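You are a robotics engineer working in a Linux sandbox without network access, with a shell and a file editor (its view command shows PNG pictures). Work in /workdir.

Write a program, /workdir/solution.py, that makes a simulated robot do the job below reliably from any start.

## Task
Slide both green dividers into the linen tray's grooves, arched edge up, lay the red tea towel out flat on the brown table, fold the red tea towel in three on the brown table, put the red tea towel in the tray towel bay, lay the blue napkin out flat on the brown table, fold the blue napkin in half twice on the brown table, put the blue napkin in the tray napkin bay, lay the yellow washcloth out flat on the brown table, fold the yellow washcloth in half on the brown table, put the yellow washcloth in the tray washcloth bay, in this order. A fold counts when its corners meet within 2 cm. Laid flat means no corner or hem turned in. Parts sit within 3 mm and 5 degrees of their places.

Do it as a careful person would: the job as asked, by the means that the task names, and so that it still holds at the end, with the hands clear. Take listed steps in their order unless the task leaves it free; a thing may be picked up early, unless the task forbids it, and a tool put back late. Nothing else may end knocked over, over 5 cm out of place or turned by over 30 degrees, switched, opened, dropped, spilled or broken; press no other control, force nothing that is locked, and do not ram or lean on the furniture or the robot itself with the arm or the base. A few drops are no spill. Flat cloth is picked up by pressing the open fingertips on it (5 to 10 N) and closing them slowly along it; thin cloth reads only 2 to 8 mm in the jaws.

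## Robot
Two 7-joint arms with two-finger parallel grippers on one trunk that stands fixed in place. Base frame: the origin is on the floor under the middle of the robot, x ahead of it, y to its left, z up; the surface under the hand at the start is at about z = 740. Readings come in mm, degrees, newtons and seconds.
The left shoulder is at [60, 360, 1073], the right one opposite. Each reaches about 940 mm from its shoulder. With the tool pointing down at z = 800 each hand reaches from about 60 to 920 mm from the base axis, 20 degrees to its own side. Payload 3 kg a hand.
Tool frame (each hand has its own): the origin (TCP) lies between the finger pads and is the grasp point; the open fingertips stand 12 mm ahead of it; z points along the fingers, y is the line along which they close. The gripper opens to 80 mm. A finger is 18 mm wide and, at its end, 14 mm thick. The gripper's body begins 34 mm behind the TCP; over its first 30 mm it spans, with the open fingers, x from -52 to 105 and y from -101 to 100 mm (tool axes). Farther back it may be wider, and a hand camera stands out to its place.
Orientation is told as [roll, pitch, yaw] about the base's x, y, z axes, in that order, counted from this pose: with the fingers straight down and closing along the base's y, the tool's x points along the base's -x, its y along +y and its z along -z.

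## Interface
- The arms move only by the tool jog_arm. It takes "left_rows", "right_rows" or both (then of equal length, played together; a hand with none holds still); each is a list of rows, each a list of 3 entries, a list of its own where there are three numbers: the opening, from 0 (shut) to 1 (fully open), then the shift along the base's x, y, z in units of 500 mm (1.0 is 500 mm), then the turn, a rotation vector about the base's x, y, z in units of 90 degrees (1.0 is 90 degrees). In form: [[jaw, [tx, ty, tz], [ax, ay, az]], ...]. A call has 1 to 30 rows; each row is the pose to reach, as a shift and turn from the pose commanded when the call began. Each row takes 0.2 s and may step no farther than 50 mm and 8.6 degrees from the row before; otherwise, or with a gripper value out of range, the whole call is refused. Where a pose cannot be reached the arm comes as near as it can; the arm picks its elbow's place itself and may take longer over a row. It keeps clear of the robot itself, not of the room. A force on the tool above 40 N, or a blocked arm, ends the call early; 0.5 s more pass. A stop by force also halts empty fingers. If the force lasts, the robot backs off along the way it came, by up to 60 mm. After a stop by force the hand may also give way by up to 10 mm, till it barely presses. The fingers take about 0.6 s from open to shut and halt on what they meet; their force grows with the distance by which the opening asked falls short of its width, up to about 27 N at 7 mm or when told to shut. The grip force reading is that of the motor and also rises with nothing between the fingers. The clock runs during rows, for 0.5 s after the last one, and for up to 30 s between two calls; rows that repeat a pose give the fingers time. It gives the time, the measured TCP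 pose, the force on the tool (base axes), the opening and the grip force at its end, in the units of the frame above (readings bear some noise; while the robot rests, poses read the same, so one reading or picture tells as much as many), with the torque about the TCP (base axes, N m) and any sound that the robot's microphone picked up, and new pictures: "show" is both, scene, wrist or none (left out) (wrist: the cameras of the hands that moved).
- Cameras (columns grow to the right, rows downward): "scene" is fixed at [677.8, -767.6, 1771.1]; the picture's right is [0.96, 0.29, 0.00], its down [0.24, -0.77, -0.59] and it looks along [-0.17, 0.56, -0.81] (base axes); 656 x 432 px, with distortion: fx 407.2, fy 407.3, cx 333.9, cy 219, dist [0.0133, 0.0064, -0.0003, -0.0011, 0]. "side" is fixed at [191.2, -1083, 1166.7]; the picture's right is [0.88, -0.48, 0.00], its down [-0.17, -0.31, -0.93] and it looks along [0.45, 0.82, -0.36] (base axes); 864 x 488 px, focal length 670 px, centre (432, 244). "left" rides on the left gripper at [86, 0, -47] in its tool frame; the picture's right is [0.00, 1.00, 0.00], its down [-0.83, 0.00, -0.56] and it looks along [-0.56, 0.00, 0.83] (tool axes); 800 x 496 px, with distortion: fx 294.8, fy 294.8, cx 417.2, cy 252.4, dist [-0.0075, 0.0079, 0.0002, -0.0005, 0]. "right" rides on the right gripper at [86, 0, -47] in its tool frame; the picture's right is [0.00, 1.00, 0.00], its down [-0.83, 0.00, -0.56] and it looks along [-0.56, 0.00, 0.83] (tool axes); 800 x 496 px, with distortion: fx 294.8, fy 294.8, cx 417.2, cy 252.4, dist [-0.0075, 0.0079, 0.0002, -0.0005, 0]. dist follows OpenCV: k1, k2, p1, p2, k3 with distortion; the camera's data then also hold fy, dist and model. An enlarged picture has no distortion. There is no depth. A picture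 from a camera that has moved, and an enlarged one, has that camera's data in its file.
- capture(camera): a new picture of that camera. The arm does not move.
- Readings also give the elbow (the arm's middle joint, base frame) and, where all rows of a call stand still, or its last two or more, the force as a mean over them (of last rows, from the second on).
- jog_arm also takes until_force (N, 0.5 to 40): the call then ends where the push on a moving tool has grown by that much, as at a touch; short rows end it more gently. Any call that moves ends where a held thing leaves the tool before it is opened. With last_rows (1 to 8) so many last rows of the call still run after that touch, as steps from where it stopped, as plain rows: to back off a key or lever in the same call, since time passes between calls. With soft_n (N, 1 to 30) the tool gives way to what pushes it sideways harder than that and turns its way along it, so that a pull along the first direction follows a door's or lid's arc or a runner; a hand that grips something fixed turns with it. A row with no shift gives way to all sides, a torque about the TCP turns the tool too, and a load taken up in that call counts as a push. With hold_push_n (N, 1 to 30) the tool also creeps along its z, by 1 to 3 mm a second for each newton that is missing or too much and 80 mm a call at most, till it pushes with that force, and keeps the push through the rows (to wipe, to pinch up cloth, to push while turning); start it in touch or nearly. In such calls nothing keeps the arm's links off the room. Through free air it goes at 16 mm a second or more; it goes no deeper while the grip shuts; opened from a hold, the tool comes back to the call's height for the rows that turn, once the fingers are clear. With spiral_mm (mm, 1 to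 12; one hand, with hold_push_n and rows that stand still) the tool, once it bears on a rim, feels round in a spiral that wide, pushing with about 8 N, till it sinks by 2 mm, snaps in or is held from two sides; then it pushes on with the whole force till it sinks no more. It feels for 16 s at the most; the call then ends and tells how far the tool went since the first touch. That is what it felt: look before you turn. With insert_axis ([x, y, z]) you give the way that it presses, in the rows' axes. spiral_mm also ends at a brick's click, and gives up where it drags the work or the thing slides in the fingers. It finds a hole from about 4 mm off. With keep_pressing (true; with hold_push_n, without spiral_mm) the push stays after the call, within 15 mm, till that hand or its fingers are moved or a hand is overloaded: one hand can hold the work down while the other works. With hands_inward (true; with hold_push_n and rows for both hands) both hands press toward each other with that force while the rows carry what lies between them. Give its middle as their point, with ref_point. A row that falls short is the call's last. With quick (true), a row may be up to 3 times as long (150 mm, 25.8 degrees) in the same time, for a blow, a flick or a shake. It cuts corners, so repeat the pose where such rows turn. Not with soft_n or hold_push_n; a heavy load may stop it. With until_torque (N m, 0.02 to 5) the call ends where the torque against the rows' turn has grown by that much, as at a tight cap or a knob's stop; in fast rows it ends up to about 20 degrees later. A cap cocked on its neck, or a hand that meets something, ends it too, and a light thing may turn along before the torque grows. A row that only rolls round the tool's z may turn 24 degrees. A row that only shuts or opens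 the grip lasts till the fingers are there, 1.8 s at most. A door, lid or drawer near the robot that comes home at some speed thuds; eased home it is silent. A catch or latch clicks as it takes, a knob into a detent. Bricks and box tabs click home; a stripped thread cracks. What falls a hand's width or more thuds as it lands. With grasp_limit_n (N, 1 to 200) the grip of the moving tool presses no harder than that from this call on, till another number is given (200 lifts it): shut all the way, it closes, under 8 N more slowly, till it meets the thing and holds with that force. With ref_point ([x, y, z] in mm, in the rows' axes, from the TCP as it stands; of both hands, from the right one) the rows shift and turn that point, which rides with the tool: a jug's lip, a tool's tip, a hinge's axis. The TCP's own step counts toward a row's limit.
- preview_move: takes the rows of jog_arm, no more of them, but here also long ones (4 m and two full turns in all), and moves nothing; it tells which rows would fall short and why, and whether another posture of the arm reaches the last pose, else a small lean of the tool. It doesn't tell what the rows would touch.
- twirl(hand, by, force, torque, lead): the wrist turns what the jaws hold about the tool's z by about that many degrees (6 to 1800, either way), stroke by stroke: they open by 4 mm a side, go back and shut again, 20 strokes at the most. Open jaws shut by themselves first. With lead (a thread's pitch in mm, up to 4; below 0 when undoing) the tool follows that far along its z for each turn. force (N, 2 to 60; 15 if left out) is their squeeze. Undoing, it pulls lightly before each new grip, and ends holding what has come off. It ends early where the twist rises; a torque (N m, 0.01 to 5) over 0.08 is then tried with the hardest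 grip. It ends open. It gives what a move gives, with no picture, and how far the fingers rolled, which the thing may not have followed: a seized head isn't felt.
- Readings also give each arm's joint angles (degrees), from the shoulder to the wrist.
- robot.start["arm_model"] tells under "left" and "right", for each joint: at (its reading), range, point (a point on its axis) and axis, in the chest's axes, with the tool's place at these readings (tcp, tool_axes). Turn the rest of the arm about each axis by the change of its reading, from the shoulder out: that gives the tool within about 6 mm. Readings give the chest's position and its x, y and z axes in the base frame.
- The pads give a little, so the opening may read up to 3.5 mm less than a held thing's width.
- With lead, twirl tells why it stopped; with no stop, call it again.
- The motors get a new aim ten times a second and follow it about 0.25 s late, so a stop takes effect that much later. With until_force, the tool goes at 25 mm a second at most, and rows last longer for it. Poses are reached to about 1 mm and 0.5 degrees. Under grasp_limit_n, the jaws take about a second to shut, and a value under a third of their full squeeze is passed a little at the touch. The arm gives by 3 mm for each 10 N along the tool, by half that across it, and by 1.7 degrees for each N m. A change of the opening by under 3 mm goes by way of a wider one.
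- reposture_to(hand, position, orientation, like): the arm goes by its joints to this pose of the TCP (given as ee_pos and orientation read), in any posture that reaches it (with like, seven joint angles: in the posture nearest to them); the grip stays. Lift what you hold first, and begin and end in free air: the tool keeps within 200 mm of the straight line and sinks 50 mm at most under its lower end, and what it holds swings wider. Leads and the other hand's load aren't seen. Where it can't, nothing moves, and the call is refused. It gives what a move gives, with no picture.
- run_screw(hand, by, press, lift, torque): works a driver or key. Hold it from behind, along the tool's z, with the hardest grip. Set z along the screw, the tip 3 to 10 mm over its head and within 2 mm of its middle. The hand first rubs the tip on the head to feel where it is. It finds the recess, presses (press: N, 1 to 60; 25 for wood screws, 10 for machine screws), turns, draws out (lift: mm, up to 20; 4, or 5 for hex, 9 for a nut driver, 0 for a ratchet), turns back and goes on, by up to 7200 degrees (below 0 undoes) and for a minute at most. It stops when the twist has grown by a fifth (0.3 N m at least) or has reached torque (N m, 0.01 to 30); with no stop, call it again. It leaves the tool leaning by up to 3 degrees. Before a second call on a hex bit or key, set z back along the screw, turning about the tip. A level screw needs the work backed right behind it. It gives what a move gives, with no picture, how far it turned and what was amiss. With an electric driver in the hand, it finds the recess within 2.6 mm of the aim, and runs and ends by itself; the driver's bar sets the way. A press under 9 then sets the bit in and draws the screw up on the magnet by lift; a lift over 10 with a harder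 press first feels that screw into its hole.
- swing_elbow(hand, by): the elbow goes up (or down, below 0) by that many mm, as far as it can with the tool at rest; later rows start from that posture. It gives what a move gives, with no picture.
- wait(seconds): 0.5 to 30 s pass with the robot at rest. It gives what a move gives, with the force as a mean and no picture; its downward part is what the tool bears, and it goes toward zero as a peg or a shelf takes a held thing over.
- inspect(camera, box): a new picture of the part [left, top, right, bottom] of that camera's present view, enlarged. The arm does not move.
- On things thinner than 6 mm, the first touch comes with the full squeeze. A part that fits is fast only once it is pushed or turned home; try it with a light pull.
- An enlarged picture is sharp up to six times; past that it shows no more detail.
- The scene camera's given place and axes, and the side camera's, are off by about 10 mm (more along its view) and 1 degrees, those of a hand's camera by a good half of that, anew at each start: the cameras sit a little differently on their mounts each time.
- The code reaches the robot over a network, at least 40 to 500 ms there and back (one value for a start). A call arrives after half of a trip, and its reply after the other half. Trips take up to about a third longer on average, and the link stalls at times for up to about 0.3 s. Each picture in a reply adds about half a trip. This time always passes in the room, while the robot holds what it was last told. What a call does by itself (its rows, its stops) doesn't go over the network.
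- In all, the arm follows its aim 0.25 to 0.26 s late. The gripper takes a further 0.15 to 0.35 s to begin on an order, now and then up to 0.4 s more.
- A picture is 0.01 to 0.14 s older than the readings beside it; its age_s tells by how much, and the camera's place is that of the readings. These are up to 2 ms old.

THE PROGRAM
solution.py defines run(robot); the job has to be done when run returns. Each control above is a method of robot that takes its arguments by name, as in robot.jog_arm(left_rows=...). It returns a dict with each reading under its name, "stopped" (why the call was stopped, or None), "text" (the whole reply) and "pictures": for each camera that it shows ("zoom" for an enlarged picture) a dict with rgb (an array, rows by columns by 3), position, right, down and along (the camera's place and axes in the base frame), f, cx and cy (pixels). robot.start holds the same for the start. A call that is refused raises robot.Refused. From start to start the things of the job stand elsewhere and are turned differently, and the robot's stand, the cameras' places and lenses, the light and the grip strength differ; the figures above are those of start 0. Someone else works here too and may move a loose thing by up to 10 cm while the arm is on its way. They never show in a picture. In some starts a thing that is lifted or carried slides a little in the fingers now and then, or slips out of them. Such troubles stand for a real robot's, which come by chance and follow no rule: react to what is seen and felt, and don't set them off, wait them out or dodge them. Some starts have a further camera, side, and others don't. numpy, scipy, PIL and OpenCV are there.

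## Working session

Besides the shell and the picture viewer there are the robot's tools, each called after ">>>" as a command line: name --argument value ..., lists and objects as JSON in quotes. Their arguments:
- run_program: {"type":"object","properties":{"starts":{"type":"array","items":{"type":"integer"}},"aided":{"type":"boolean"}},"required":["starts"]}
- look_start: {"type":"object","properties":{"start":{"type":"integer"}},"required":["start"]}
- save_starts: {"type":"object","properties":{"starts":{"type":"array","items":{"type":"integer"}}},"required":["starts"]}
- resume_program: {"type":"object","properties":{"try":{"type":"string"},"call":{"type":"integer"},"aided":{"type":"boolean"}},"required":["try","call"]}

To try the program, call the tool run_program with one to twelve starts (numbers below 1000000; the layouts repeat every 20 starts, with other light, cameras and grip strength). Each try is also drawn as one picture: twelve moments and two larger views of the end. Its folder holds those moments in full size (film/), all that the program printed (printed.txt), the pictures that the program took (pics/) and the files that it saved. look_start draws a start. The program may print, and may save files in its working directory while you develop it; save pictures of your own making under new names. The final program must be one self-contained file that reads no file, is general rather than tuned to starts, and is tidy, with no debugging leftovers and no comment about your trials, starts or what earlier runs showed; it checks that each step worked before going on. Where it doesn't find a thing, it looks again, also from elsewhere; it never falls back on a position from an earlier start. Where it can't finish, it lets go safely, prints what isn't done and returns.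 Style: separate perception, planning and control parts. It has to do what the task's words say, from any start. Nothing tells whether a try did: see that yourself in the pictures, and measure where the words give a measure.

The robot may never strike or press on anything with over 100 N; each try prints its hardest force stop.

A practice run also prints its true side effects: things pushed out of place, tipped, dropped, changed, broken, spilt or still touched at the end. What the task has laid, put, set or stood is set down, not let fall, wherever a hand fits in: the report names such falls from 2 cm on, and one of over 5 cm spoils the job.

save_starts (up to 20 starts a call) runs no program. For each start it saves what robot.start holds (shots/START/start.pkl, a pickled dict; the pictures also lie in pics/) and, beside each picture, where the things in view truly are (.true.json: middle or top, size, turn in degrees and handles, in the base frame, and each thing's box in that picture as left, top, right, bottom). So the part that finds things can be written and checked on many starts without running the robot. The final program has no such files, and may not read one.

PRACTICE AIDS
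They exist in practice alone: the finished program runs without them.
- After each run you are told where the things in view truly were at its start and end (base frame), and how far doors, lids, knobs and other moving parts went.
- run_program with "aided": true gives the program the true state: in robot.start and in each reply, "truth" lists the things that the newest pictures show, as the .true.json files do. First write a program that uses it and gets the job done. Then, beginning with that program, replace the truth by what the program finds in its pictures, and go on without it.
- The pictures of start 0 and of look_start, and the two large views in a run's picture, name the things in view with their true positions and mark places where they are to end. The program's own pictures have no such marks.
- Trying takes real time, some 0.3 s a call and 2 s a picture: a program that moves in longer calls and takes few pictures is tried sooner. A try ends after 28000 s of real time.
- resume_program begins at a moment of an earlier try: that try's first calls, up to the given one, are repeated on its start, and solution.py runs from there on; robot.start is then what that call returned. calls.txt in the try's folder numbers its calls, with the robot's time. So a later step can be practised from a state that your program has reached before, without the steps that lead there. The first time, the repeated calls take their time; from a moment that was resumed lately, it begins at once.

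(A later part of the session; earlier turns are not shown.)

```bash
cd /workdir; cat src/a_base.py src/d_cloth.py src/e_plan.py
```

```text
"""Fits the linen tray's two dividers, then spreads, folds and stows three cloths.

Lengths are in mm, angles in degrees, places in the robot's base frame. The parts:
geometry, perception (pictures to poses and outlines), planning (poses and outlines to
grasps and paths), control (the arms) and the job that ties them together.
"""
import itertools
import math
from collections import namedtuple

import cv2
import numpy as np
from scipy import ndimage
from scipy.optimize import least_squares
from scipy.spatial.transform import Rotation

# The robot.
HANDS = ("left", "right")
SHOULDER = {"left": (60.0, 360.0, 1073.0), "right": (60.0, -360.0, 1073.0)}
ARM_LENGTH, ARM_FOLDED = 719.0, 235.0  # shoulder to wrist, at the most and at the least
WRIST_BACK, WRIST_ASIDE = 207.0, 88.0  # the wrist, from the TCP
FINGERTIP = 12.3                       # ahead of the TCP
FULL_OPENING = 80.0
CAMERA_AT = np.array([86.0, 0.0, -47.0])
CAMERA_ALONG = np.array([-0.559, 0.0, 0.829])
NOMINAL_TABLE = 740.0

# The tray and its dividers.
TRAY_LENGTH, TRAY_WIDTH = 580.0, 313.0
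TRAY_RIM, TRAY_FLOOR = 45.0, 8.0       # above the table
GROOVE_AT, RIB_OUTSIDE = 98.0, 12.4    # from the tray's middle, from the groove's middle
BAY_PITCH = 191.5
DIVIDER_THICK, DIVIDER_LENGTH, DIVIDER_HEIGHT = 10.0, 292.0, 52.0
ARCH_RUN, ARCH_RISE = 36.0, 15.0
REST_LENGTH, REST_WIDTH = 180.0, 80.0

# How the fingers shut on cloth: how far in from its border or a line the inner one starts, their
# opening, the inner one's share of the travel, and the push on the table.
Nip = namedtuple("Nip", "bite opening drift press")
HEM_NIP, LIP_NIP, STACK_NIP = Nip(30, 40, 0, 7), Nip(18, 30, 0, 7), Nip(46, 50, 0.5, 9)
LINE_NIP, PLIES_NIP = Nip(20, 40, 0.5, 7), Nip(30, 60, 0.5, 5)

# The cloths, in the order of their bays. For a fold the cloth is pinched along the line at a share
# of its extent from the side that lies farthest along a way, and laid down along that way; it is
# then so many layers thick and so long along x and y. It is stowed by the side that lies farthest
# along its handle, and drawn into its bay along its lead.
Fold = namedtuple("Fold", "way share nip layers extent")
Cloth = namedtuple("Cloth", "name colour length width thick folds handle nip lead")
TOWEL = Cloth("red tea towel", "red", 420.0, 252.0, 1.3,
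              (Fold((1, 0), 0.672, LINE_NIP, 3, (140, 252)),), (1, 0), LIP_NIP, (-1, 0))
NAPKIN = Cloth("blue napkin", "blue", 290.0, 290.0, 0.9,
               (Fold((0, 1), 0.5, LINE_NIP, 2, (290, 145)), Fold((1, 0), 0.5, PLIES_NIP, 4, (145, 145))),
               (1, 0), LIP_NIP, (0, -1))
WASHCLOTH = Cloth("yellow washcloth", "yellow", 260.0, 260.0, 3.1,
                  (Fold((1, 0), 0.5, LINE_NIP, 2, (134, 262)),), (0, 1), STACK_NIP, (0, 1))
CLOTHS = (TOWEL, NAPKIN, WASHCLOTH)


class Unfinished(Exception):
    """A step could not be brought to its end."""


# ======================================================================================
# Geometry
# ======================================================================================

UP = np.array([0.0, 0.0, 1.0])
Pose = namedtuple("Pose", "at axes")


def vec(*values):
    return np.array(values, float)


def size(v):
    return float(np.linalg.norm(v))


def unit(v):
    return np.asarray(v, float) / max(size(v), 1e-9)


def lifted(xy, z):
    """The point or points with these x and y at height z."""
    xy = np.asarray(xy, float)[..., :2]
    return np.concatenate([xy, np.full(xy.shape[:-1] + (1,), float(z))], axis=-1)


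def heading(v):
    return math.degrees(math.atan2(v[1], v[0]))


def toward(angle):
    return vec(math.cos(math.radians(angle)), math.sin(math.radians(angle)))


def left_of(v):
    return vec(-v[1], v[0])


def cross2(a, b):
    return a[..., 0] * b[..., 1] - a[..., 1] * b[..., 0]


def turn(axis, angle):
    return Rotation.from_rotvec(unit(axis) * math.radians(angle)).as_matrix()


def angle_of(rotation):
    return math.degrees(Rotation.from_matrix(rotation).magnitude())


def tool(yaw=0.0, pitch=0.0, roll=0.0):
    """The tool's axes for an orientation as the robot tells it."""
    return (Rotation.from_euler("xyz", [roll, pitch, yaw], degrees=True).as_matrix()
            @ np.diag([-1.0, 1.0, -1.0]))


# ======================================================================================
# Perception: cloths
# ======================================================================================

Tip = namedtuple("Tip", "at index arms inward angle trueness")


def cloth_tones(plan, area):
    """For each colour, where a map shows it for sure and where it may, judged against the table."""
    rgb = cv2.GaussianBlur(plan.rgb.astype(np.float32), (0, 0), 0.8)
    tone = np.log(rgb + 4)
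    sample = tone[area][::7]
    warm, sandy = sample[:, 0] - sample[:, 1], sample[:, 1] - sample[:, 2]
    brown = ((warm > 0.08) & (warm < 0.5) & (sandy > 0.08) & (sandy < 0.55)
             & (abs(warm - sandy) < 0.2) & (sample[:, 1] < 5.1))
    tone -= np.median(sample[brown] if brown.sum() > 200 else sample, axis=0)
    u, v, light = tone[..., 0] - tone[..., 1], tone[..., 1] - tone[..., 2], tone.mean(-1)
    glaring = (rgb[..., 1] > 232) & (rgb.max(-1) > 246)
    sure = {"red": (u - v > 0.42) & (u > 0.25) & (light > -0.7),
            "blue": (u + v < -1.1) & (v < -0.45) & (light > -1),
            "yellow": (v - u > 0.55) & (u > -0.42) & (light > -0.3)
            | glaring & (rgb[..., 0] > 246) & (rgb[..., 2] < 200)}
    likely = {"red": (u - v > 0.24) & (light > -0.55) | glaring
              | (light > 0.5) & (v - u < 0.15) & (u + v > -0.75),
              "blue": (u + v < -0.8) & (v < -0.35) | glaring & (rgb[..., 2] > rgb[..., 0]),
              "yellow": (v - u > 0.3) & (u > -0.45) & (light > -0.1)
              | (v - u > 0.6) & (u > -0.3) & (light > -0.9)
              | (glaring | (light > 0.6) & (u < -0.08)) & (rgb[..., 2] <= rgb[..., 0])}
    return {colour: morph(mask & area, cv2.MORPH_OPEN, 2) for colour, mask in sure.items()}, likely


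def cloth_mask(plan, colour, area, wood=False):
    """The region of a map that the cloth of this colour covers, or None; pale wood can look yellow."""
    area = area & plan.seen
    if area.sum() < 5000:
        return None
    sure, likely = cloth_tones(plan, area)
    sure["yellow"] &= np.logical_not(wood)
    if not sure[colour].any():
        return None
    distance = {name: ndimage.distance_transform_edt(~mask) for name, mask in sure.items() if mask.any()}
    nearest = distance[colour] < np.min(list(distance.values()), axis=0) + 3
    mask = likely[colour] & area & nearest & (distance[colour] < (42 if colour == "red" else 120))
    mask = morph(ndimage.binary_fill_holes(morph(mask, cv2.MORPH_CLOSE, 2)), cv2.MORPH_OPEN, 1)
    labels, count = ndimage.label(mask)
    mask = labels == 1 + np.argmax(np.bincount(labels[sure[colour]], minlength=count + 2)[1:])
    return mask if mask.sum() > 3000 else None


def bay_mask(plan, colour, area):
    """The region of a map of the tray that the cloth of this colour covers, or None; judged against the wood."""
    rgb = cv2.GaussianBlur(plan.rgb.astype(np.float32), (0, 0), 0.8)
    u, v = np.moveaxis(-np.diff(np.log(rgb + 4)), -1, 0)
    area = area & plan.seen
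    wooden = area & (u > 0) & (u < 0.42) & (v > 0.28) & (v < 0.75)
    if wooden.sum() > 500:
        u, v = u - np.median(u[wooden]), v - np.median(v[wooden])
    mask = {"red": (u - v > 0.22) & (v < -0.1),
            "blue": (u + v < -0.6) & (v < -0.35) & (v - u < 0.4) & (rgb[..., 2] >= rgb[..., 1] - 1),
            "yellow": (u > -0.42) & (v - u > 0.28 + 2 * np.maximum(u, 0)) | (rgb[..., :2].min(-1) > 238)}
    mask = morph(ndimage.binary_fill_holes(morph(mask[colour] & area, cv2.MORPH_CLOSE, 1)), cv2.MORPH_OPEN, 2)
    labels, count = ndimage.label(mask)
    mask = labels == 1 + np.argmax(np.bincount(labels.ravel(), minlength=count + 2)[1:])
    return mask if mask.sum() > 3000 else None


def fit_line(points):
    """A point on the best line, its direction from first to last, and the scatter about it."""
    middle = points.mean(0)
    _, spread, ways = np.linalg.svd(points - middle, full_matrices=False)
    return middle, ways[0] * np.sign(ways[0] @ (points[-1] - points[0])), spread[1] / math.sqrt(len(points))


def bell(value, width):
    return math.exp(-0.5 * (value / width) ** 2)


class Outline:
    """A cloth's border on the table, counter-clockwise with a point every millimetre."""

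    def __init__(self, plan, mask):
        self.plan, self.mask = plan, mask
        self.area, self.centre = float(mask.sum()), plan.xy[mask].mean(0)
        self.cut_off = (mask & ~ndimage.binary_erosion(plan.seen, iterations=3)).sum() > 20
        loop = ndimage.gaussian_filter1d(plan.place(max(contours(mask), key=len)), 1.5, axis=0, mode="wrap")
        loop = loop if cross2(loop, np.roll(loop, -1, 0)).sum() > 0 else loop[::-1]
        loop = np.vstack([loop, loop[:1]])
        run = np.r_[0, np.cumsum(np.linalg.norm(np.diff(loop, axis=0), axis=1))]
        self.points = np.column_stack([np.interp(np.arange(run[-1]), run, values) for values in loop.T])
        before = self.points - np.roll(self.points, 16, 0)
        after = np.roll(self.points, -16, 0) - self.points
        bend = np.degrees(np.arctan2(cross2(before, after), (before * after).sum(1)))
        peaks = (bend > 30) & (bend >= ndimage.maximum_filter1d(bend, 31, mode="wrap"))
        self.tips = [self.tip(index) for index in np.flatnonzero(peaks)]

    def arc(self, first, last):
        """The border's points from one index on to another."""
        count = len(self.points)
        return self.points[(first + np.arange((last - first) % count + 1)) % count]

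    def tip(self, index):
        """A bend of the border, with how much it looks like one of the cloth's own corners."""
        (a, back, rough_a), (b, on, rough_b) = (fit_line(self.arc(index - 36, index - 5)[::-1]),
                                                fit_line(self.arc(index + 5, index + 36)))
        angle, at = math.degrees(math.acos(np.clip(back @ on, -1, 1))), self.points[index]
        meet = a + back * cross2(b - a, on) / cross2(back, on) if 12 < angle < 168 else at
        blunt = np.linalg.norm(self.arc(index - 8, index + 8) - meet, axis=1).min()
        trueness = (bell(angle - 89, 12) * bell(max(blunt - 2, 0), 2.5)
                    * bell(max(rough_a, rough_b, 0.45) - 0.45, 0.8))
        inward = unit(back + on) if angle < 120 else unit(left_of(on - back))
        return Tip(meet if blunt < 4 else at, index, (back, on), inward, angle, trueness)

    def covers(self, xy):
        """True for those places that lie on the cloth."""
        column, row = np.moveaxis(np.clip(np.round(self.plan.pixel(xy)).astype(int), 0, len(self.mask) - 1), -1, 0)
        return self.mask[row, column]

    def box(self):
        """The corners of the smallest rectangle round the cloth."""
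        return cv2.boxPoints(cv2.minAreaRect(self.points.astype(np.float32))).astype(float)

    def corners(self):
        """The border's outermost points toward the four corners of its box, counter-clockwise."""
        box = self.box()
        ways = [unit(box[k] - box[k - 1]) + unit(box[k] - box[(k + 1) % 4]) for k in range(4)]
        return sorted((self.tip(int(np.argmax(self.points @ way))) for way in ways), key=lambda tip: tip.index)


class Frame:
    """The four-sided figure that an outline's straight sides make, and how far the outline strays."""

    def __init__(self, outline, way=(1, 0)):
        tips = outline.corners()
        first = max(range(4), key=lambda k: (tips[k - 1].at + tips[k].at) @ way)
        self.tips = [tips[(first + k) % 4] for k in (-2, -1, 0, 1)]
        arcs = [outline.arc(self.tips[k - 1].index, self.tips[k].index) for k in range(4)]
        lines = [fit_line(arc[len(arc) // 8:len(arc) - len(arc) // 8]) for arc in arcs]
        self.corners = np.array([a + u * cross2(b - a, v) / max(cross2(u, v), 0.1)
                                 for (a, u, _), (b, v, _) in zip(lines, lines[1:] + lines[:1])])
        self.sides = np.linalg.norm(self.corners - np.roll(self.corners, 1, 0), axis=1)
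        self.cut = np.array([np.linalg.norm(outline.points - corner, axis=1).min() * (not outline.covers(corner))
                             for corner in self.corners])
        self.bulge = max(abs(cross2(way, arc - at)).max() for arc, (at, way, _) in zip(arcs, lines))


def is_flat(outline, cloth):
    """True if the whole cloth shows, its length along x, with square corners and straight hems."""
    frame = Frame(outline)
    error = frame.sides - (cloth.width, cloth.length) * 2
    return frame.cut.max() < 7.8 and frame.bulge < 11 and error.min() > -8 - 0.018 * cloth.length and error.max() < 13


def is_folded(outline, fold):
    """True if the outline is the one that this fold makes when the corners meet."""
    frame = Frame(outline)
    sides = vec(*fold.extent[::-1] * 2)
    error = frame.sides - sides
    return frame.cut.max() < 15 and frame.bulge < 15 and error.min() > -15 and (error < np.where(sides > 200, 18, 13)).all()

# ======================================================================================
# Planning: reach, viewpoints and divider grasps
# ======================================================================================

def stretch(hand, pose):
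    """The distance from shoulder to wrist with the tool at this pose."""
    span = pose.at - WRIST_BACK * pose.axes[:, 2] - SHOULDER[hand]
    along = span @ pose.axes[:, 2]
    return math.hypot(along, math.sqrt(max(span @ span - along ** 2, 0)) - WRIST_ASIDE)


def reach_margin(hand, pose):
    return ARM_LENGTH - stretch(hand, pose)


def within_reach(hand, pose):
    """The pose, moved in or out at its height if the arm cannot stretch or fold that far."""
    outward = unit(lifted(pose.at - WRIST_BACK * pose.axes[:, 2] - SHOULDER[hand], 0))
    for _ in range(8):
        now = stretch(hand, pose)
        if ARM_FOLDED - 6 <= now <= ARM_LENGTH - 4:
            break
        pose = Pose(pose.at + outward * (np.clip(now, ARM_FOLDED - 6, ARM_LENGTH - 4) - now), pose.axes)
    return pose


def easy_yaw(hand, at):
    """The yaw at which the last joint stands in the middle of its range."""
    return heading(at[:2] - SHOULDER[hand][:2]) + (-45 if hand == "left" else 45)


def twist(hand, pose):
    """How far the tool is turned from its easy yaw; the wrist allows about 160 either way."""
    forward = -pose.axes[:2, 0] - left_of(pose.axes[:2, 1])
    return (heading(forward) - easy_yaw(hand, pose.at) + 180) % 360 - 180


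def feasible(hand, pose):
    return ARM_FOLDED < stretch(hand, pose) < ARM_LENGTH - 6 and abs(twist(hand, pose)) < 157


def upright_posture(model, chest, hand, pose):
    """The joint angles that give this tool pose with the elbow straight up."""
    def miss(free):
        at, axes = vec(*model["tcp"]), np.transpose(model["tool_axes"])
        changes = np.insert(free, 2, 0) - model["at"]
        for point, axis, change in reversed(list(zip(model["point"], model["axis"], changes))):
            rotation = turn(axis, change)
            at, axes = point + rotation @ (at - point), rotation @ axes
        return np.r_[chest + at - pose.at, 200 * Rotation.from_matrix(axes @ pose.axes.T).as_rotvec()]

    bearing = heading(pose.at - SHOULDER[hand]) * model["axis"][0][2]
    guess = vec(bearing, 0, 110, 0, 70, -45 + twist(hand, pose) * model["axis"][6][2])
    return np.insert(least_squares(miss, guess).x, 2, 0)


def flipped(pose):
    """The same grasp with the two fingers changing places."""
    return Pose(pose.at, pose.axes * (-1, -1, 1))


def viewpoint(target, height, yaw, pitch):
    """The tool pose whose camera looks at a target from this height above it."""
    axes = tool(yaw, pitch)
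    along = axes @ CAMERA_ALONG
    return Pose(target + along * height / along[2] - axes @ CAMERA_AT, axes)


def overhead(hand, target, height, yaw, pitch=32):
    """A viewpoint within reach, with the picture's rows level with yaw or its opposite."""
    for lower in np.arange(1, 0.5, -0.05):
        for slant, angle in itertools.product((0, 8, 16), (yaw, yaw + 180)):
            pose = viewpoint(target, height * lower, angle, pitch - slant)
            if feasible(hand, pose):
                return pose
    return viewpoint(target, height, yaw, pitch)


def compose(a, b):
    return Pose(a.at + a.axes @ b.at, a.axes @ b.axes)


def inverse(pose):
    return Pose(-pose.axes.T @ pose.at, pose.axes.T)


def is_standing(divider):
    return divider.axes[2, 2] > 0.94 and abs(divider.axes[2, 0]) < 0.2


def is_seated(divider, tray, side, floor_z):
    """True if the divider stands in that groove, both ends down, arch up."""
    feet = divider.at + np.array([(0, end * DIVIDER_LENGTH / 2, -DIVIDER_HEIGHT / 2)
                                  for end in (-1, 1)]) @ divider.axes.T
    off = feet[:, :2] - tray.groove(side)
    return (is_standing(divider) and abs(off @ tray.along).max() < 5
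            and abs(feet[:, 2] - floor_z).max() < 6)


def top_grasp(divider, shifts=(0, 15, 30, 45)):
    """The right hand's grasp on a standing divider's top, as near its middle as reach allows."""
    along = divider.axes[:, 1] * np.sign(divider.axes[:2, 1] @ (vec(0, 1) + 0.01))
    across = unit(np.cross(along, UP))
    arch = np.cross(across, along)
    for shift in shifts:
        tilt, lean = min(shift / 4, 10), 3 * (shift > 40)
        axes = (turn(across, tilt) @ turn(along, -lean)
                @ np.column_stack([-along, -across, -arch]))
        grasp = Pose(divider.at - shift * along + (10 + tilt / 2) * arch, axes)
        if reach_margin("right", grasp) > 5:
            break
    return grasp


def crosswise_grasp(divider, table_z):
    """A grasp from above across the middle of a divider that lies or leans anyhow."""
    along = divider.axes[:, 1]
    across = unit(np.cross(along, UP))
    half_height = abs(divider.axes[2, ::2]) @ (DIVIDER_THICK / 2, DIVIDER_HEIGHT / 2)
    tips = max(divider.at[2] - min(half_height, 8) + 1, table_z + 1.5)
    return Pose(lifted(divider.at, tips + FINGERTIP),
                np.column_stack([along, across, np.cross(along, across)]))


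def end_grasp(divider, table_z):
    """The left hand's grasp across a flat divider from which a quarter turn stands it up."""
    arch = unit(lifted(divider.axes[:, 2], 0))
    outward = np.cross(UP, arch)
    tips = max(divider.at[2] - DIVIDER_THICK / 2, table_z) + 1
    return Pose(lifted(divider.at + 92 * outward, tips + FINGERTIP),
                np.column_stack([outward, arch, -UP]))


def held_pose(hand_pose, divider, width):
    """The divider in the tool's frame once pads that far apart have squared and centred it."""
    held = compose(inverse(hand_pose), divider)
    gripped = held.axes[:, 0 if width < 25 else 2]
    gripped = gripped * np.sign(gripped[1])
    square = turn(np.cross(gripped, (0, 1, 0)), math.degrees(math.acos(min(gripped[1], 1))))
    return Pose(square @ held.at * (1, 0, 1), square @ held.axes)


def divider_over_groove(tray, side, sense, shift, foot_z, tilt):
    """A divider above a groove, shifted along it and tilted so that its right end is lower."""
    along = lifted(tray.across * np.sign(tray.across[1]), 0)
    across = np.cross(along, UP)
    axes = turn(across, tilt) @ np.column_stack([sense * across, sense * along, UP])
    foot = lifted(tray.groove(side), foot_z) + shift * along
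    return Pose(foot + axes[:, 2] * DIVIDER_HEIGHT / 2, axes)


def divider_on_table(divider, spot, table_z):
    """Where to set down a held divider: on its foot, or flat with its arch away from the robot."""
    rise = divider.axes[2, 2]
    if abs(rise) < 0.7:
        face = UP * np.sign(divider.axes[2, 0])
        axes = np.column_stack([face, np.cross((1, 0, 0), face), (1, 0, 0)])
    else:
        along = vec(0, np.sign(divider.axes[1, 1]), 0)
        arch = UP if rise > 0 else turn((0, 1, 0), -30) @ -UP
        axes = np.column_stack([np.cross(along, arch), along, arch])
    return Pose(lifted(spot, table_z - (divider_corners() @ axes.T)[:, 2].min()), axes)


def rest_border(dividers):
    """The largest y that the rest under these standing dividers can reach."""
    return max(d.at[1] + abs(d.axes[1, :2]) @ (REST_WIDTH / 2 - 24, REST_LENGTH / 2)
               for d in dividers)
```

```bash
cd /workdir; cat src/f_cloth_plan.py src/g_arms.py
```

```text
# ======================================================================================
# Planning: where to pinch a cloth
# ======================================================================================

# A pinch: where the inner pad stands on the cloth, and the way from the hem into the cloth.
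Pinch = namedtuple("Pinch", "at inward")
# A way to open a cloth; for each pinch, the belief that it takes one of the cloth's corners.
Move = namedtuple("Move", "score kind pinches beliefs")
# What the last move left: where the pinched spots were let go, with those beliefs.
Laid = namedtuple("Laid", "kind spots beliefs")
BITE = HEM_NIP.bite


def diagonal(cloth):
    return math.hypot(cloth.length, cloth.width)


def coverage(outline, cloth):
    return outline.area / (cloth.length * cloth.width)


def footing(outline, pinch):
    """The share of the inner fingertip that would stand on the cloth."""
    grid = np.array(list(itertools.product((1, 6, 11), (-7, -3, 0, 3, 7))))
    return outline.covers(pinch.at + grid @ np.array([pinch.inward, left_of(pinch.inward)])).mean()


def tip_pinch(outline, tip, deeper=0):
    """A pinch that closes along the middle line of a tip."""
    for bite in BITE + deeper + np.arange(2, 50, 4):
        pinch = Pinch(tip.at + bite * tip.inward, tip.inward)
        if footing(outline, pinch) > 0.9:
            break
    return pinch


def hem_pinch(outline, tip, sense, along, start=11, deeper=0):
    """A pinch across a hem that leaves a tip counter-clockwise (1) or clockwise (-1)."""
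    for run, slant in sorted(itertools.product(range(start, start + 50, 4), (0, 25, 50)),
                             key=lambda option: option[0] + option[1] / 2):
        inward = toward(heading(along) + sense * (90 - slant))
        border = outline.points[(tip.index + sense * run) % len(outline.points)]
        pinch = Pinch(border + (BITE + deeper) * inward, inward)
        if footing(outline, pinch) > 0.85:
            break
    return pinch


def end_pinches(outline, a, b, deeper=0):
    """Pinches at both ends of the hem that runs counter-clockwise from one tip to another."""
    along = unit(b.at - a.at)
    return hem_pinch(outline, a, 1, along, deeper=deeper), hem_pinch(outline, b, -1, -along, deeper=deeper)


def middle_pinch(outline, a, b, deeper):
    """A pinch across the border, halfway between two neighbouring corners."""
    arc, inward = outline.arc(a.index, b.index), left_of(unit(b.at - a.at))
    middle = arc[abs((arc - (a.at + b.at) / 2) @ left_of(inward)) < 12]
    return Pinch(middle.mean(0) + (BITE + deeper) * inward, inward)


def line_pinches(frame, fold):
    """Pinches across both ends of a fold's line."""
    before, a, b, after = frame.corners
    first, last = a + fold.share * (before - a), b + fold.share * (after - b)
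    along = unit(last - first)
    return [Pinch(spot + fold.nip.bite * left_of(along), left_of(along))
            for spot in (first + 12 * along, last - 12 * along)]


def heap_pinch(outline, inward, allowed=True):
    """A pinch near the middle of a heap, with both fingers on it if there is room."""
    depth = ndimage.distance_transform_edt(outline.mask) * allowed
    spots = outline.plan.xy[depth >= min(25, depth.max())]
    return Pinch(spots[np.argmin(np.linalg.norm(spots - outline.centre, axis=1))] + 15 * inward, inward)


def side_toward(outline, way):
    """The outline's four corners, with those of the side that lies farthest along a way in the middle."""
    corners = outline.corners()
    k = max(range(4), key=lambda k: (corners[k - 1].at + corners[k].at) @ way)
    return [corners[(k + n) % 4] for n in (-2, -1, 0, 1)]


def hunches(outline, laid):
    """For each tip, the belief that it is a corner which comes from how the cloth was laid down."""
    beliefs = np.zeros(len(outline.tips))
    if laid and outline.tips:
        places = np.array([tip.at for tip in outline.tips])
        gaps = np.linalg.norm(places[:, None] - laid.spots, axis=2)
        # What hung lowest is a corner, and lies farthest from where the hands let go.
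        hung = gaps[:, 0] if laid.kind == "trail" else -places[:, 0]
        beliefs[np.argmax(hung)] = 0.55
        for spot, belief, gap in zip(laid.spots, laid.beliefs, gaps.T):
            outermost = np.where(gap < 75, (places - spot) @ unit(spot - outline.centre), -99)
            if gap.min() < 75:
                beliefs[np.argmax(outermost)] = 0.8 * belief
    return beliefs


def hem_moves(outline, cloth, laid, deeper):
    """Spreads by two tips that one of the cloth's own hems seems to join."""
    nearly_flat = coverage(outline, cloth) > 0.8
    for (a, hunch_a), (b, hunch_b) in itertools.permutations(zip(outline.tips, hunches(outline, laid)), 2):
        arc, span, way = outline.arc(a.index, b.index), size(b.at - a.at), unit(b.at - a.at)
        if not 170 < span < 1.06 * cloth.length or len(arc) > 1.5 * span:
            continue
        beliefs = (max(a.trueness * bell(1 - a.arms[1] @ way, 0.1), hunch_a),
                   max(b.trueness * bell(1 + b.arms[0] @ way, 0.1), hunch_b))
        straight = bell(np.quantile(abs(cross2(way, arc - a.at)), 0.75), 0.05 * span)
        sharp = min(1.0, (180 - max(a.angle, b.angle)) / 70)
        whole = max(bell(span / side - 0.99, 0.07) for side in (cloth.length, cloth.width))
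        score = straight * sharp * (0.25 + 0.75 * max(beliefs)) * (0.3 + 0.3 * min(beliefs) + 0.4 * whole)
        if span > 1.15 * cloth.width:
            score *= 0 if nearly_flat else 0.6
        if laid and len(laid.spots) == 2 and all(min(size(tip.at - spot) for spot in laid.spots) < 75 for tip in (a, b)):
            score *= 0.7 if nearly_flat else 0
        handy = 1 - abs(way[0]) * (0.2 + np.clip(a.at[1] - 150, 0, 200) / 800)
        yield Move(score * handy, "hem", end_pinches(outline, a, b, deeper), beliefs)


def straight_run(outline, tip, sense):
    """How far the border keeps its direction from a tip on."""
    points = outline.points[(tip.index + sense * np.arange(160)) % len(outline.points)]
    return int(np.argmax(np.r_[abs(cross2(tip.arms[sense > 0], points - tip.at)) > 10, True]))


def slant_moves(outline, cloth, laid, deeper):
    """A spread by both ends of a drawn-out cloth; a square's off its diagonal, to part its corners."""
    if not laid or laid.kind != "trail" or len(outline.tips) < 2:
        return
    ends = max(itertools.combinations(zip(outline.tips, hunches(outline, laid)), 2),
               key=lambda pair: size(pair[0][0].at - pair[1][0].at))
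    (a, hunch_a), (b, hunch_b) = sorted(ends, key=lambda end: -end[0].angle if end[0].angle < 105 else 0)[::-1]
    if size(a.at - b.at) < 0.68 * diagonal(cloth):
        return
    second, belief = tip_pinch(outline, b, deeper), max(b.trueness, hunch_b)
    if cloth.length == cloth.width:
        sense = max((-1, 1), key=lambda s: straight_run(outline, b, s) * abs(cross2(unit(a.at - b.at), b.arms[s > 0])))
        start = int(np.clip(straight_run(outline, b, sense) - 20, 55, 110))
        second, belief = hem_pinch(outline, b, sense, b.arms[sense > 0], start, deeper), 0
    yield Move(0.33, "slant", (tip_pinch(outline, a, deeper), second), (max(a.trueness, hunch_a), belief))


def trail_moves(outline, cloth, laid, deeper):
    """Draws by one tip, best a corner that stands far out."""
    for tip, hunch in zip(outline.tips, hunches(outline, laid)):
        belief = max(tip.trueness, hunch)
        score = 0.08 + 0.07 * belief + 0.04 * size(tip.at - outline.centre) / 200
        yield Move(score / (3 if coverage(outline, cloth) > 0.8 else 1), "trail",
                   (tip_pinch(outline, tip, deeper),), (belief,))
    yield heap_move(outline)


def heap_move(outline):
    return Move(0.02, "trail", (heap_pinch(outline, vec(1, 0)),), (0,))


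def opening_moves(outline, cloth, laid, tried, deeper):
    """All ways to open a cloth further, the best first; what was tried on a like shape counts less."""
    def worth(move):
        middle = np.mean([pinch.at for pinch in move.pinches], axis=0)
        return move.score * 0.5 ** sum(
            kind == move.kind and size(spot - middle) < 35 and abs(area / outline.area - 1) < 0.12
            for kind, spot, area in tried)

    return sorted((move for moves in (hem_moves, slant_moves, trail_moves)
                   for move in moves(outline, cloth, laid, deeper) if move.score > 0.01), key=worth, reverse=True)


# ======================================================================================
# Planning: the hands' poses and paths for cloth
# ======================================================================================

# A hand's way to make a pinch: its yaw, its axes while it carries and its pose while it shuts.
Grip = namedtuple("Grip", "pinch yaw axes pose")


def tip_pose(xy, z, axes):
    """The tool pose that has the fingertips at this place."""
    return Pose(lifted(xy, z) - FINGERTIP * axes[:, 2], axes)


def tipped(way, angle):
    """The turn that leans a gripper's body toward a level direction."""
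    return turn(lifted(left_of(way), 0), angle)


def leaning(hand, pose, most=50):
    """The pose with the fingers slanted from or toward the shoulder as far as reach demands."""
    axis = np.cross(lifted(pose.at - SHOULDER[hand], 0), UP) * np.sign(stretch(hand, pose) - ARM_LENGTH / 2)
    for angle in range(0, most + 1, 2):
        leant = Pose(pose.at, turn(axis, angle) @ pose.axes)
        if ARM_FOLDED < stretch(hand, leant) < ARM_LENGTH - 15:
            break
    return leant


def plan_grip(hand, pinch, z, outward=None, splay=0):
    """How a hand can make a pinch at height z, its camera and its splay outward if given; or None."""
    options = []
    for yaw, lean in itertools.product(heading(pinch.inward) + vec(90, -90), (0, 4, -4, 8, -8, 16, -16)):
        side = 0 if outward is None else toward(yaw) @ outward
        axes = tipped(toward(yaw) * np.sign(side), splay) @ tool(yaw) if splay else tool(yaw)
        leant = turn(lifted(pinch.inward, 0), lean) @ axes
        pose = tip_pose(pinch.at, z + 7 * size(leant[:2, 2]), leant)
        if feasible(hand, pose) and reach_margin(hand, pose) > 14 and size(leant[:2, 2]) < 0.3 and (
                not splay or pose.axes[:2, 2] @ outward < -0.13):
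            options.append((abs(lean) / 8 + abs(twist(hand, pose)) / 200 + 4 * side, Grip(pinch, yaw, axes, pose)))
    return min(options, key=lambda option: option[0])[1] if options else None


def plan_single(pinch, z):
    """The grip of the hand that reaches a pinch better, by that hand's name; or None."""
    grips = {hand: plan_grip(hand, pinch, z) for hand in HANDS}
    hand = max(filter(grips.get, HANDS), key=lambda hand: reach_margin(hand, grips[hand].pose), default=None)
    return hand and {hand: grips[hand]}


def body_extent(yaw, way):
    """How far an upright gripper's body reaches from its fingers in this direction."""
    ahead = toward(yaw) @ way
    return max(52 * ahead, -105 * ahead) + 101 * abs(cross2(toward(yaw), way))


def plan_pairs(pinches, z):
    """The ways to share two pinches between the hands, those that need the least swing first."""
    options = []
    for left, right in (pinches, pinches[::-1]):
        way, span = unit(left.at - right.at), size(left.at - right.at)
        splay = 12 * (span < 150)
        grips = {"left": plan_grip("left", left, z, way, splay), "right": plan_grip("right", right, z, -way, splay)}
        if way[1] > -0.25 and all(grips.values()) and span + 2 * splay > 20 + (
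                body_extent(grips["left"].yaw, -way) + body_extent(grips["right"].yaw, way)):
            options.append((-way[1], grips))
    return [grips for _, grips in sorted(options, key=lambda option: option[0])]


def middle_of(grips):
    return np.mean([grip.pinch.at for grip in grips.values()], axis=0)


def carried(grips, middle, z, swing=0.0, wider=0.0, slant=np.eye(3)):
    """The hands' poses with the middle of their pinches at a place, swung about it and pulled wider."""
    poses, rotation = {}, turn(UP, swing)
    for hand, grip in grips.items():
        arm = rotation[:2, :2] @ (grip.pinch.at - middle_of(grips))
        poses[hand] = leaning(hand, tip_pose(middle + arm + unit(arm) * wider / 2, z, slant @ rotation @ grip.axes))
    return poses


def pair_steps(grips, middle, z, span, bearing=90.0):
    """Both hands' poses with their line, right to left, at this bearing."""
    swing = bearing - heading(grips["left"].pinch.at - grips["right"].pinch.at)
    return {hand: leaning(hand, tip_pose(middle + sign * span / 2 * toward(bearing), z, tool(grips[hand].yaw + swing)))
            for hand, sign in zip(HANDS, (1, -1))}


def in_step(*stages):
    """Paths for the hands from a list of poses that they are to pass together."""
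    return {hand: [stage[hand] for stage in stages] for hand in stages[0]}


def drawing_path(edge, hang, level, end):
    """Places along x, with heights, that draw hanging cloth over the table's edge and on to an end.

    The fingertips first sink to a level beside the table, so that the hem trails and can't turn under.
    """
    beside = max(edge - 50, 212)
    return [(beside, hang + 30), (beside, level), (edge + 35, level),
            (min(edge + 10 + level, end - 20), 28), (end - 20, 28)]


def fold_route(scene, fold, frame):
    """Places and heights for the middle of the fingertips that lay a cloth down folded."""
    held, extent = fold.nip.opening / 2, frame.sides[1::2].mean()
    long, short = fold.share * extent - held, (1 - fold.share) * extent - held
    if fold.way[1]:
        run, landing = 1.3 * long + 40, vec(scene.near_x + 225, scene.wall_y - 360)
        return [(landing - (0, back), height) for back, height in
                ((run, long + 20), (run, long + 6), (run - 35, long - 18), (30, 28), (0, 9))]
    hem = max(scene.near_x + 45, 330)
    if long < short + 30:
        path = [*drawing_path(scene.near_x, long, long - 42, hem + long), (hem + long, 11)]
        return [(vec(x, 0), height) for x, height in path]
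    arm = (long - held) / 2
    over = [(hem + held + arm * (1 + ahead), arm * height) for ahead, height in
            ((0.62, 0.6), (0.3, 0.88), (0, 1.02), (-0.3, 0.94), (-0.6, 0.72), (-0.85, 0.35), (-1, 0.09))]
    path = [*drawing_path(scene.near_x, long, short + 15, hem + long - 8), (hem + long - 8, 16), *over]
    return [(vec(x, scene.rest_y + 50 + frame.sides[2] / 2), height) for x, height in path]


def swing_to(grips, way):
    """The least turn that makes the pinched side of a hanging cloth lead along a way."""
    swing = (heading(-way) - heading(sum(grip.pinch.inward for grip in grips.values())) + 180) % 360 - 180
    return swing if abs(swing) < 135 else swing - math.copysign(180, swing)


def closing_pose(grip, nip, opening):
    """The tool's pose when the fingers have shut to this opening."""
    back = nip.drift * (nip.opening - opening) + opening / 2
    return Pose(grip.pose.at - back * lifted(grip.pinch.inward, 0), grip.pose.axes)

# ======================================================================================
# Control: the arms
# ======================================================================================

Step = namedtuple("Step", "at axes opening", defaults=(None, None, None))
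FLYING_Z = NOMINAL_TABLE + 140


def between(a, b, share):
    change = Rotation.from_matrix(b.axes @ a.axes.T).as_rotvec()
    return Pose(a.at + share * (b.at - a.at),
                Rotation.from_rotvec(share * change).as_matrix() @ a.axes)


def raised(pose, by):
    return Pose(pose.at + by * UP, pose.axes)


class Arms:
    """Moves the hands through poses in the base frame and takes their pictures."""

    def __init__(self, robot):
        self.robot, self.reading = robot, robot.start
        self.aim = {hand: self.pose(hand) for hand in HANDS}
        self.opening = {hand: FULL_OPENING for hand in HANDS}
        self.mount = {hand: np.zeros(6) for hand in HANDS}

    def pose(self, hand):
        roll, pitch, yaw = self.reading[hand + "_orientation"]
        return Pose(vec(*self.reading[hand + "_ee_pos"]), tool(yaw, pitch, roll))

    def width(self, hand):
        return self.reading[hand + "_gripper_width"]

    def force(self, hand):
        return vec(*self.reading[hand + "_contact_force"])

    @staticmethod
    def blend(hand, start, goal, share):
        """The pose part of the way, turning through the wrist's range and not past its stop."""
        spin = twist(hand, goal) - twist(hand, start)
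        spin += easy_yaw(hand, goal.at) - easy_yaw(hand, start.at)
        pose = between(start, Pose(goal.at, turn(UP, -spin) @ goal.axes), share)
        return within_reach(hand, Pose(pose.at, turn(UP, share * spin) @ pose.axes))

    def rows(self, paths, step):
        """For each hand, a pose and an opening per row; the hands pass their steps together."""
        rows = {hand: [(self.aim[hand], self.opening[hand])] for hand in paths}
        for steps in zip(*paths.values()):
            legs, count = {}, 1
            for hand, (at, axes, opening) in zip(paths, (Step(*s) for s in steps)):
                start, before = rows[hand][-1]
                goal = Pose(start.at if at is None else at, start.axes if axes is None else axes)
                way = [self.blend(hand, start, goal, share) for share in np.linspace(0, 1, 21)]
                for a, b in zip(way, way[1:]):
                    count = max(count, math.ceil(20 * size(b.at - a.at) / step),
                                math.ceil(20 * angle_of(b.axes @ a.axes.T) / 8.3))
                legs[hand] = (start, goal, before if opening is None else opening)
            for hand, (start, goal, opening) in legs.items():
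                for k in range(1, count + 1):
                    pose, last = self.blend(hand, start, goal, k / count), rows[hand][-1][0]
                    parts = math.ceil(size(pose.at - last.at) / 49.5)
                    rows[hand].append((pose if parts < 2 else between(last, pose, 1 / parts), opening))
        return {hand: hand_rows[1:] for hand, hand_rows in rows.items()}

    def orders(self, rows):
        """The rows as the robot takes them: shifts and turns from the present aim."""
        return {hand + "_rows": [
            [opening / FULL_OPENING, ((pose.at - self.aim[hand].at) / 500).tolist(),
             (Rotation.from_matrix(pose.axes @ self.aim[hand].axes.T).as_rotvec(True) / 90).tolist()]
            for pose, opening in hand_rows] for hand, hand_rows in rows.items()}

    def can_move(self, paths):
        """Asks the robot whether it would get through these steps."""
        rows = {hand: r[::-math.ceil(len(r) / 30)][::-1] for hand, r in self.rows(paths, 48).items()}
        try:
            return "fall short" not in self.robot.preview_move(**self.orders(rows))["text"]
        except self.robot.Refused:
            return True

    def move(self, paths, step=48, hold=0, **options):
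        """Runs each hand's list of steps; False if the robot ended the move early."""
        rows = {hand: r + r[-1:] * hold for hand, r in self.rows(paths, step).items()}
        for first in range(0, max(map(len, rows.values())), 30):
            part = {hand: r[first:first + 30] for hand, r in rows.items()}
            orders = self.orders(part)
            for hand in rows:
                self.aim[hand], self.opening[hand] = part[hand][-1]
            self.reading = self.robot.jog_arm(**orders, **options)
            yielding = "hold_push_n" in options or "soft_n" in options
            astray = any(size(self.pose(hand).at - self.aim[hand].at) > 9 for hand in rows)
            failed = bool(self.reading["stopped"]) or astray and not yielding
            if failed:
                break
        for hand in rows:
            # Rows count from the commanded pose, which the robot does not tell: estimate it.
            self.aim[hand] = between(self.aim[hand], self.pose(hand), 1 if failed or yielding else 0.6)
        return not failed

    def fly(self, hand, pose):
        """Takes a hand through free air by its joints, so that its elbow stays up and off the wall."""
        pose, start = within_reach(hand, pose), self.robot.start
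        if size(self.aim[hand].at - pose.at) < 8 and angle_of(self.aim[hand].axes @ pose.axes.T) < 3:
            return True
        if self.aim[hand].at[2] < FLYING_Z - 20:
            self.rise([hand], FLYING_Z - self.aim[hand].at[2])
        posture = upright_posture(start["arm_model"][hand], vec(*start["chest position"]), hand, pose)
        angles = Rotation.from_matrix(pose.axes @ tool().T).as_euler("xyz", degrees=True)
        try:
            self.reading = self.robot.reposture_to(hand=hand, position=pose.at.tolist(),
                                                   orientation=angles.tolist(), like=posture.tolist())
        except self.robot.Refused:
            return False
        self.aim[hand] = self.pose(hand)
        return size(self.aim[hand].at - pose.at) < 10

    def go(self, hand, pose=None, opening=None, **options):
        return self.move({hand: [Step(*(pose or (None, None)), opening)]}, **options)

    def rise(self, hands, by, **options):
        return self.move({hand: [raised(self.aim[hand], by)] for hand in hands}, **options)

    def settle(self, hand, pose, within=0.8):
        """Repeats an order till the hand stands where it is wanted."""
        for _ in range(4):
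            now = self.pose(hand)
            if size(now.at - pose.at) < within and angle_of(now.axes @ pose.axes.T) < 0.4 * within:
                break
            self.go(hand, pose, hold=1)

    def push_down(self, hand, force, rows, **options):
        """Lets the hand sink till it bears on something with this force."""
        return self.go(hand, hold=rows, hold_push_n=force, insert_axis=[0, 0, -1], **options)

    def picture(self, hand, box=None):
        reply = (self.robot.inspect(camera=hand, box=box) if box
                 else self.robot.capture(camera=hand))
        return next(iter(reply["pictures"].values()))

    def view(self, hand, zoom=None):
        """The hand camera's present view; with zoom, the half width of a box about its middle."""
        box = None
        if zoom:
            camera = self.robot.start["pictures"][hand]
            x, y, half = camera["cx"], camera["cy"], zoom * camera["f"]
            bottom = min(y + 0.62 * half, y + 0.37 * camera["f"])
            box = [int(x - half), max(int(bottom - 1.24 * half), 0), int(x + half), int(bottom)]
        return View(self.picture(hand, box), self.mount[hand])

    def view_from(self, hand, pose, zoom=None):
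        self.fly(hand, pose)
        self.go(hand, pose, FULL_OPENING, hold=1)
        return self.view(hand, zoom)
```

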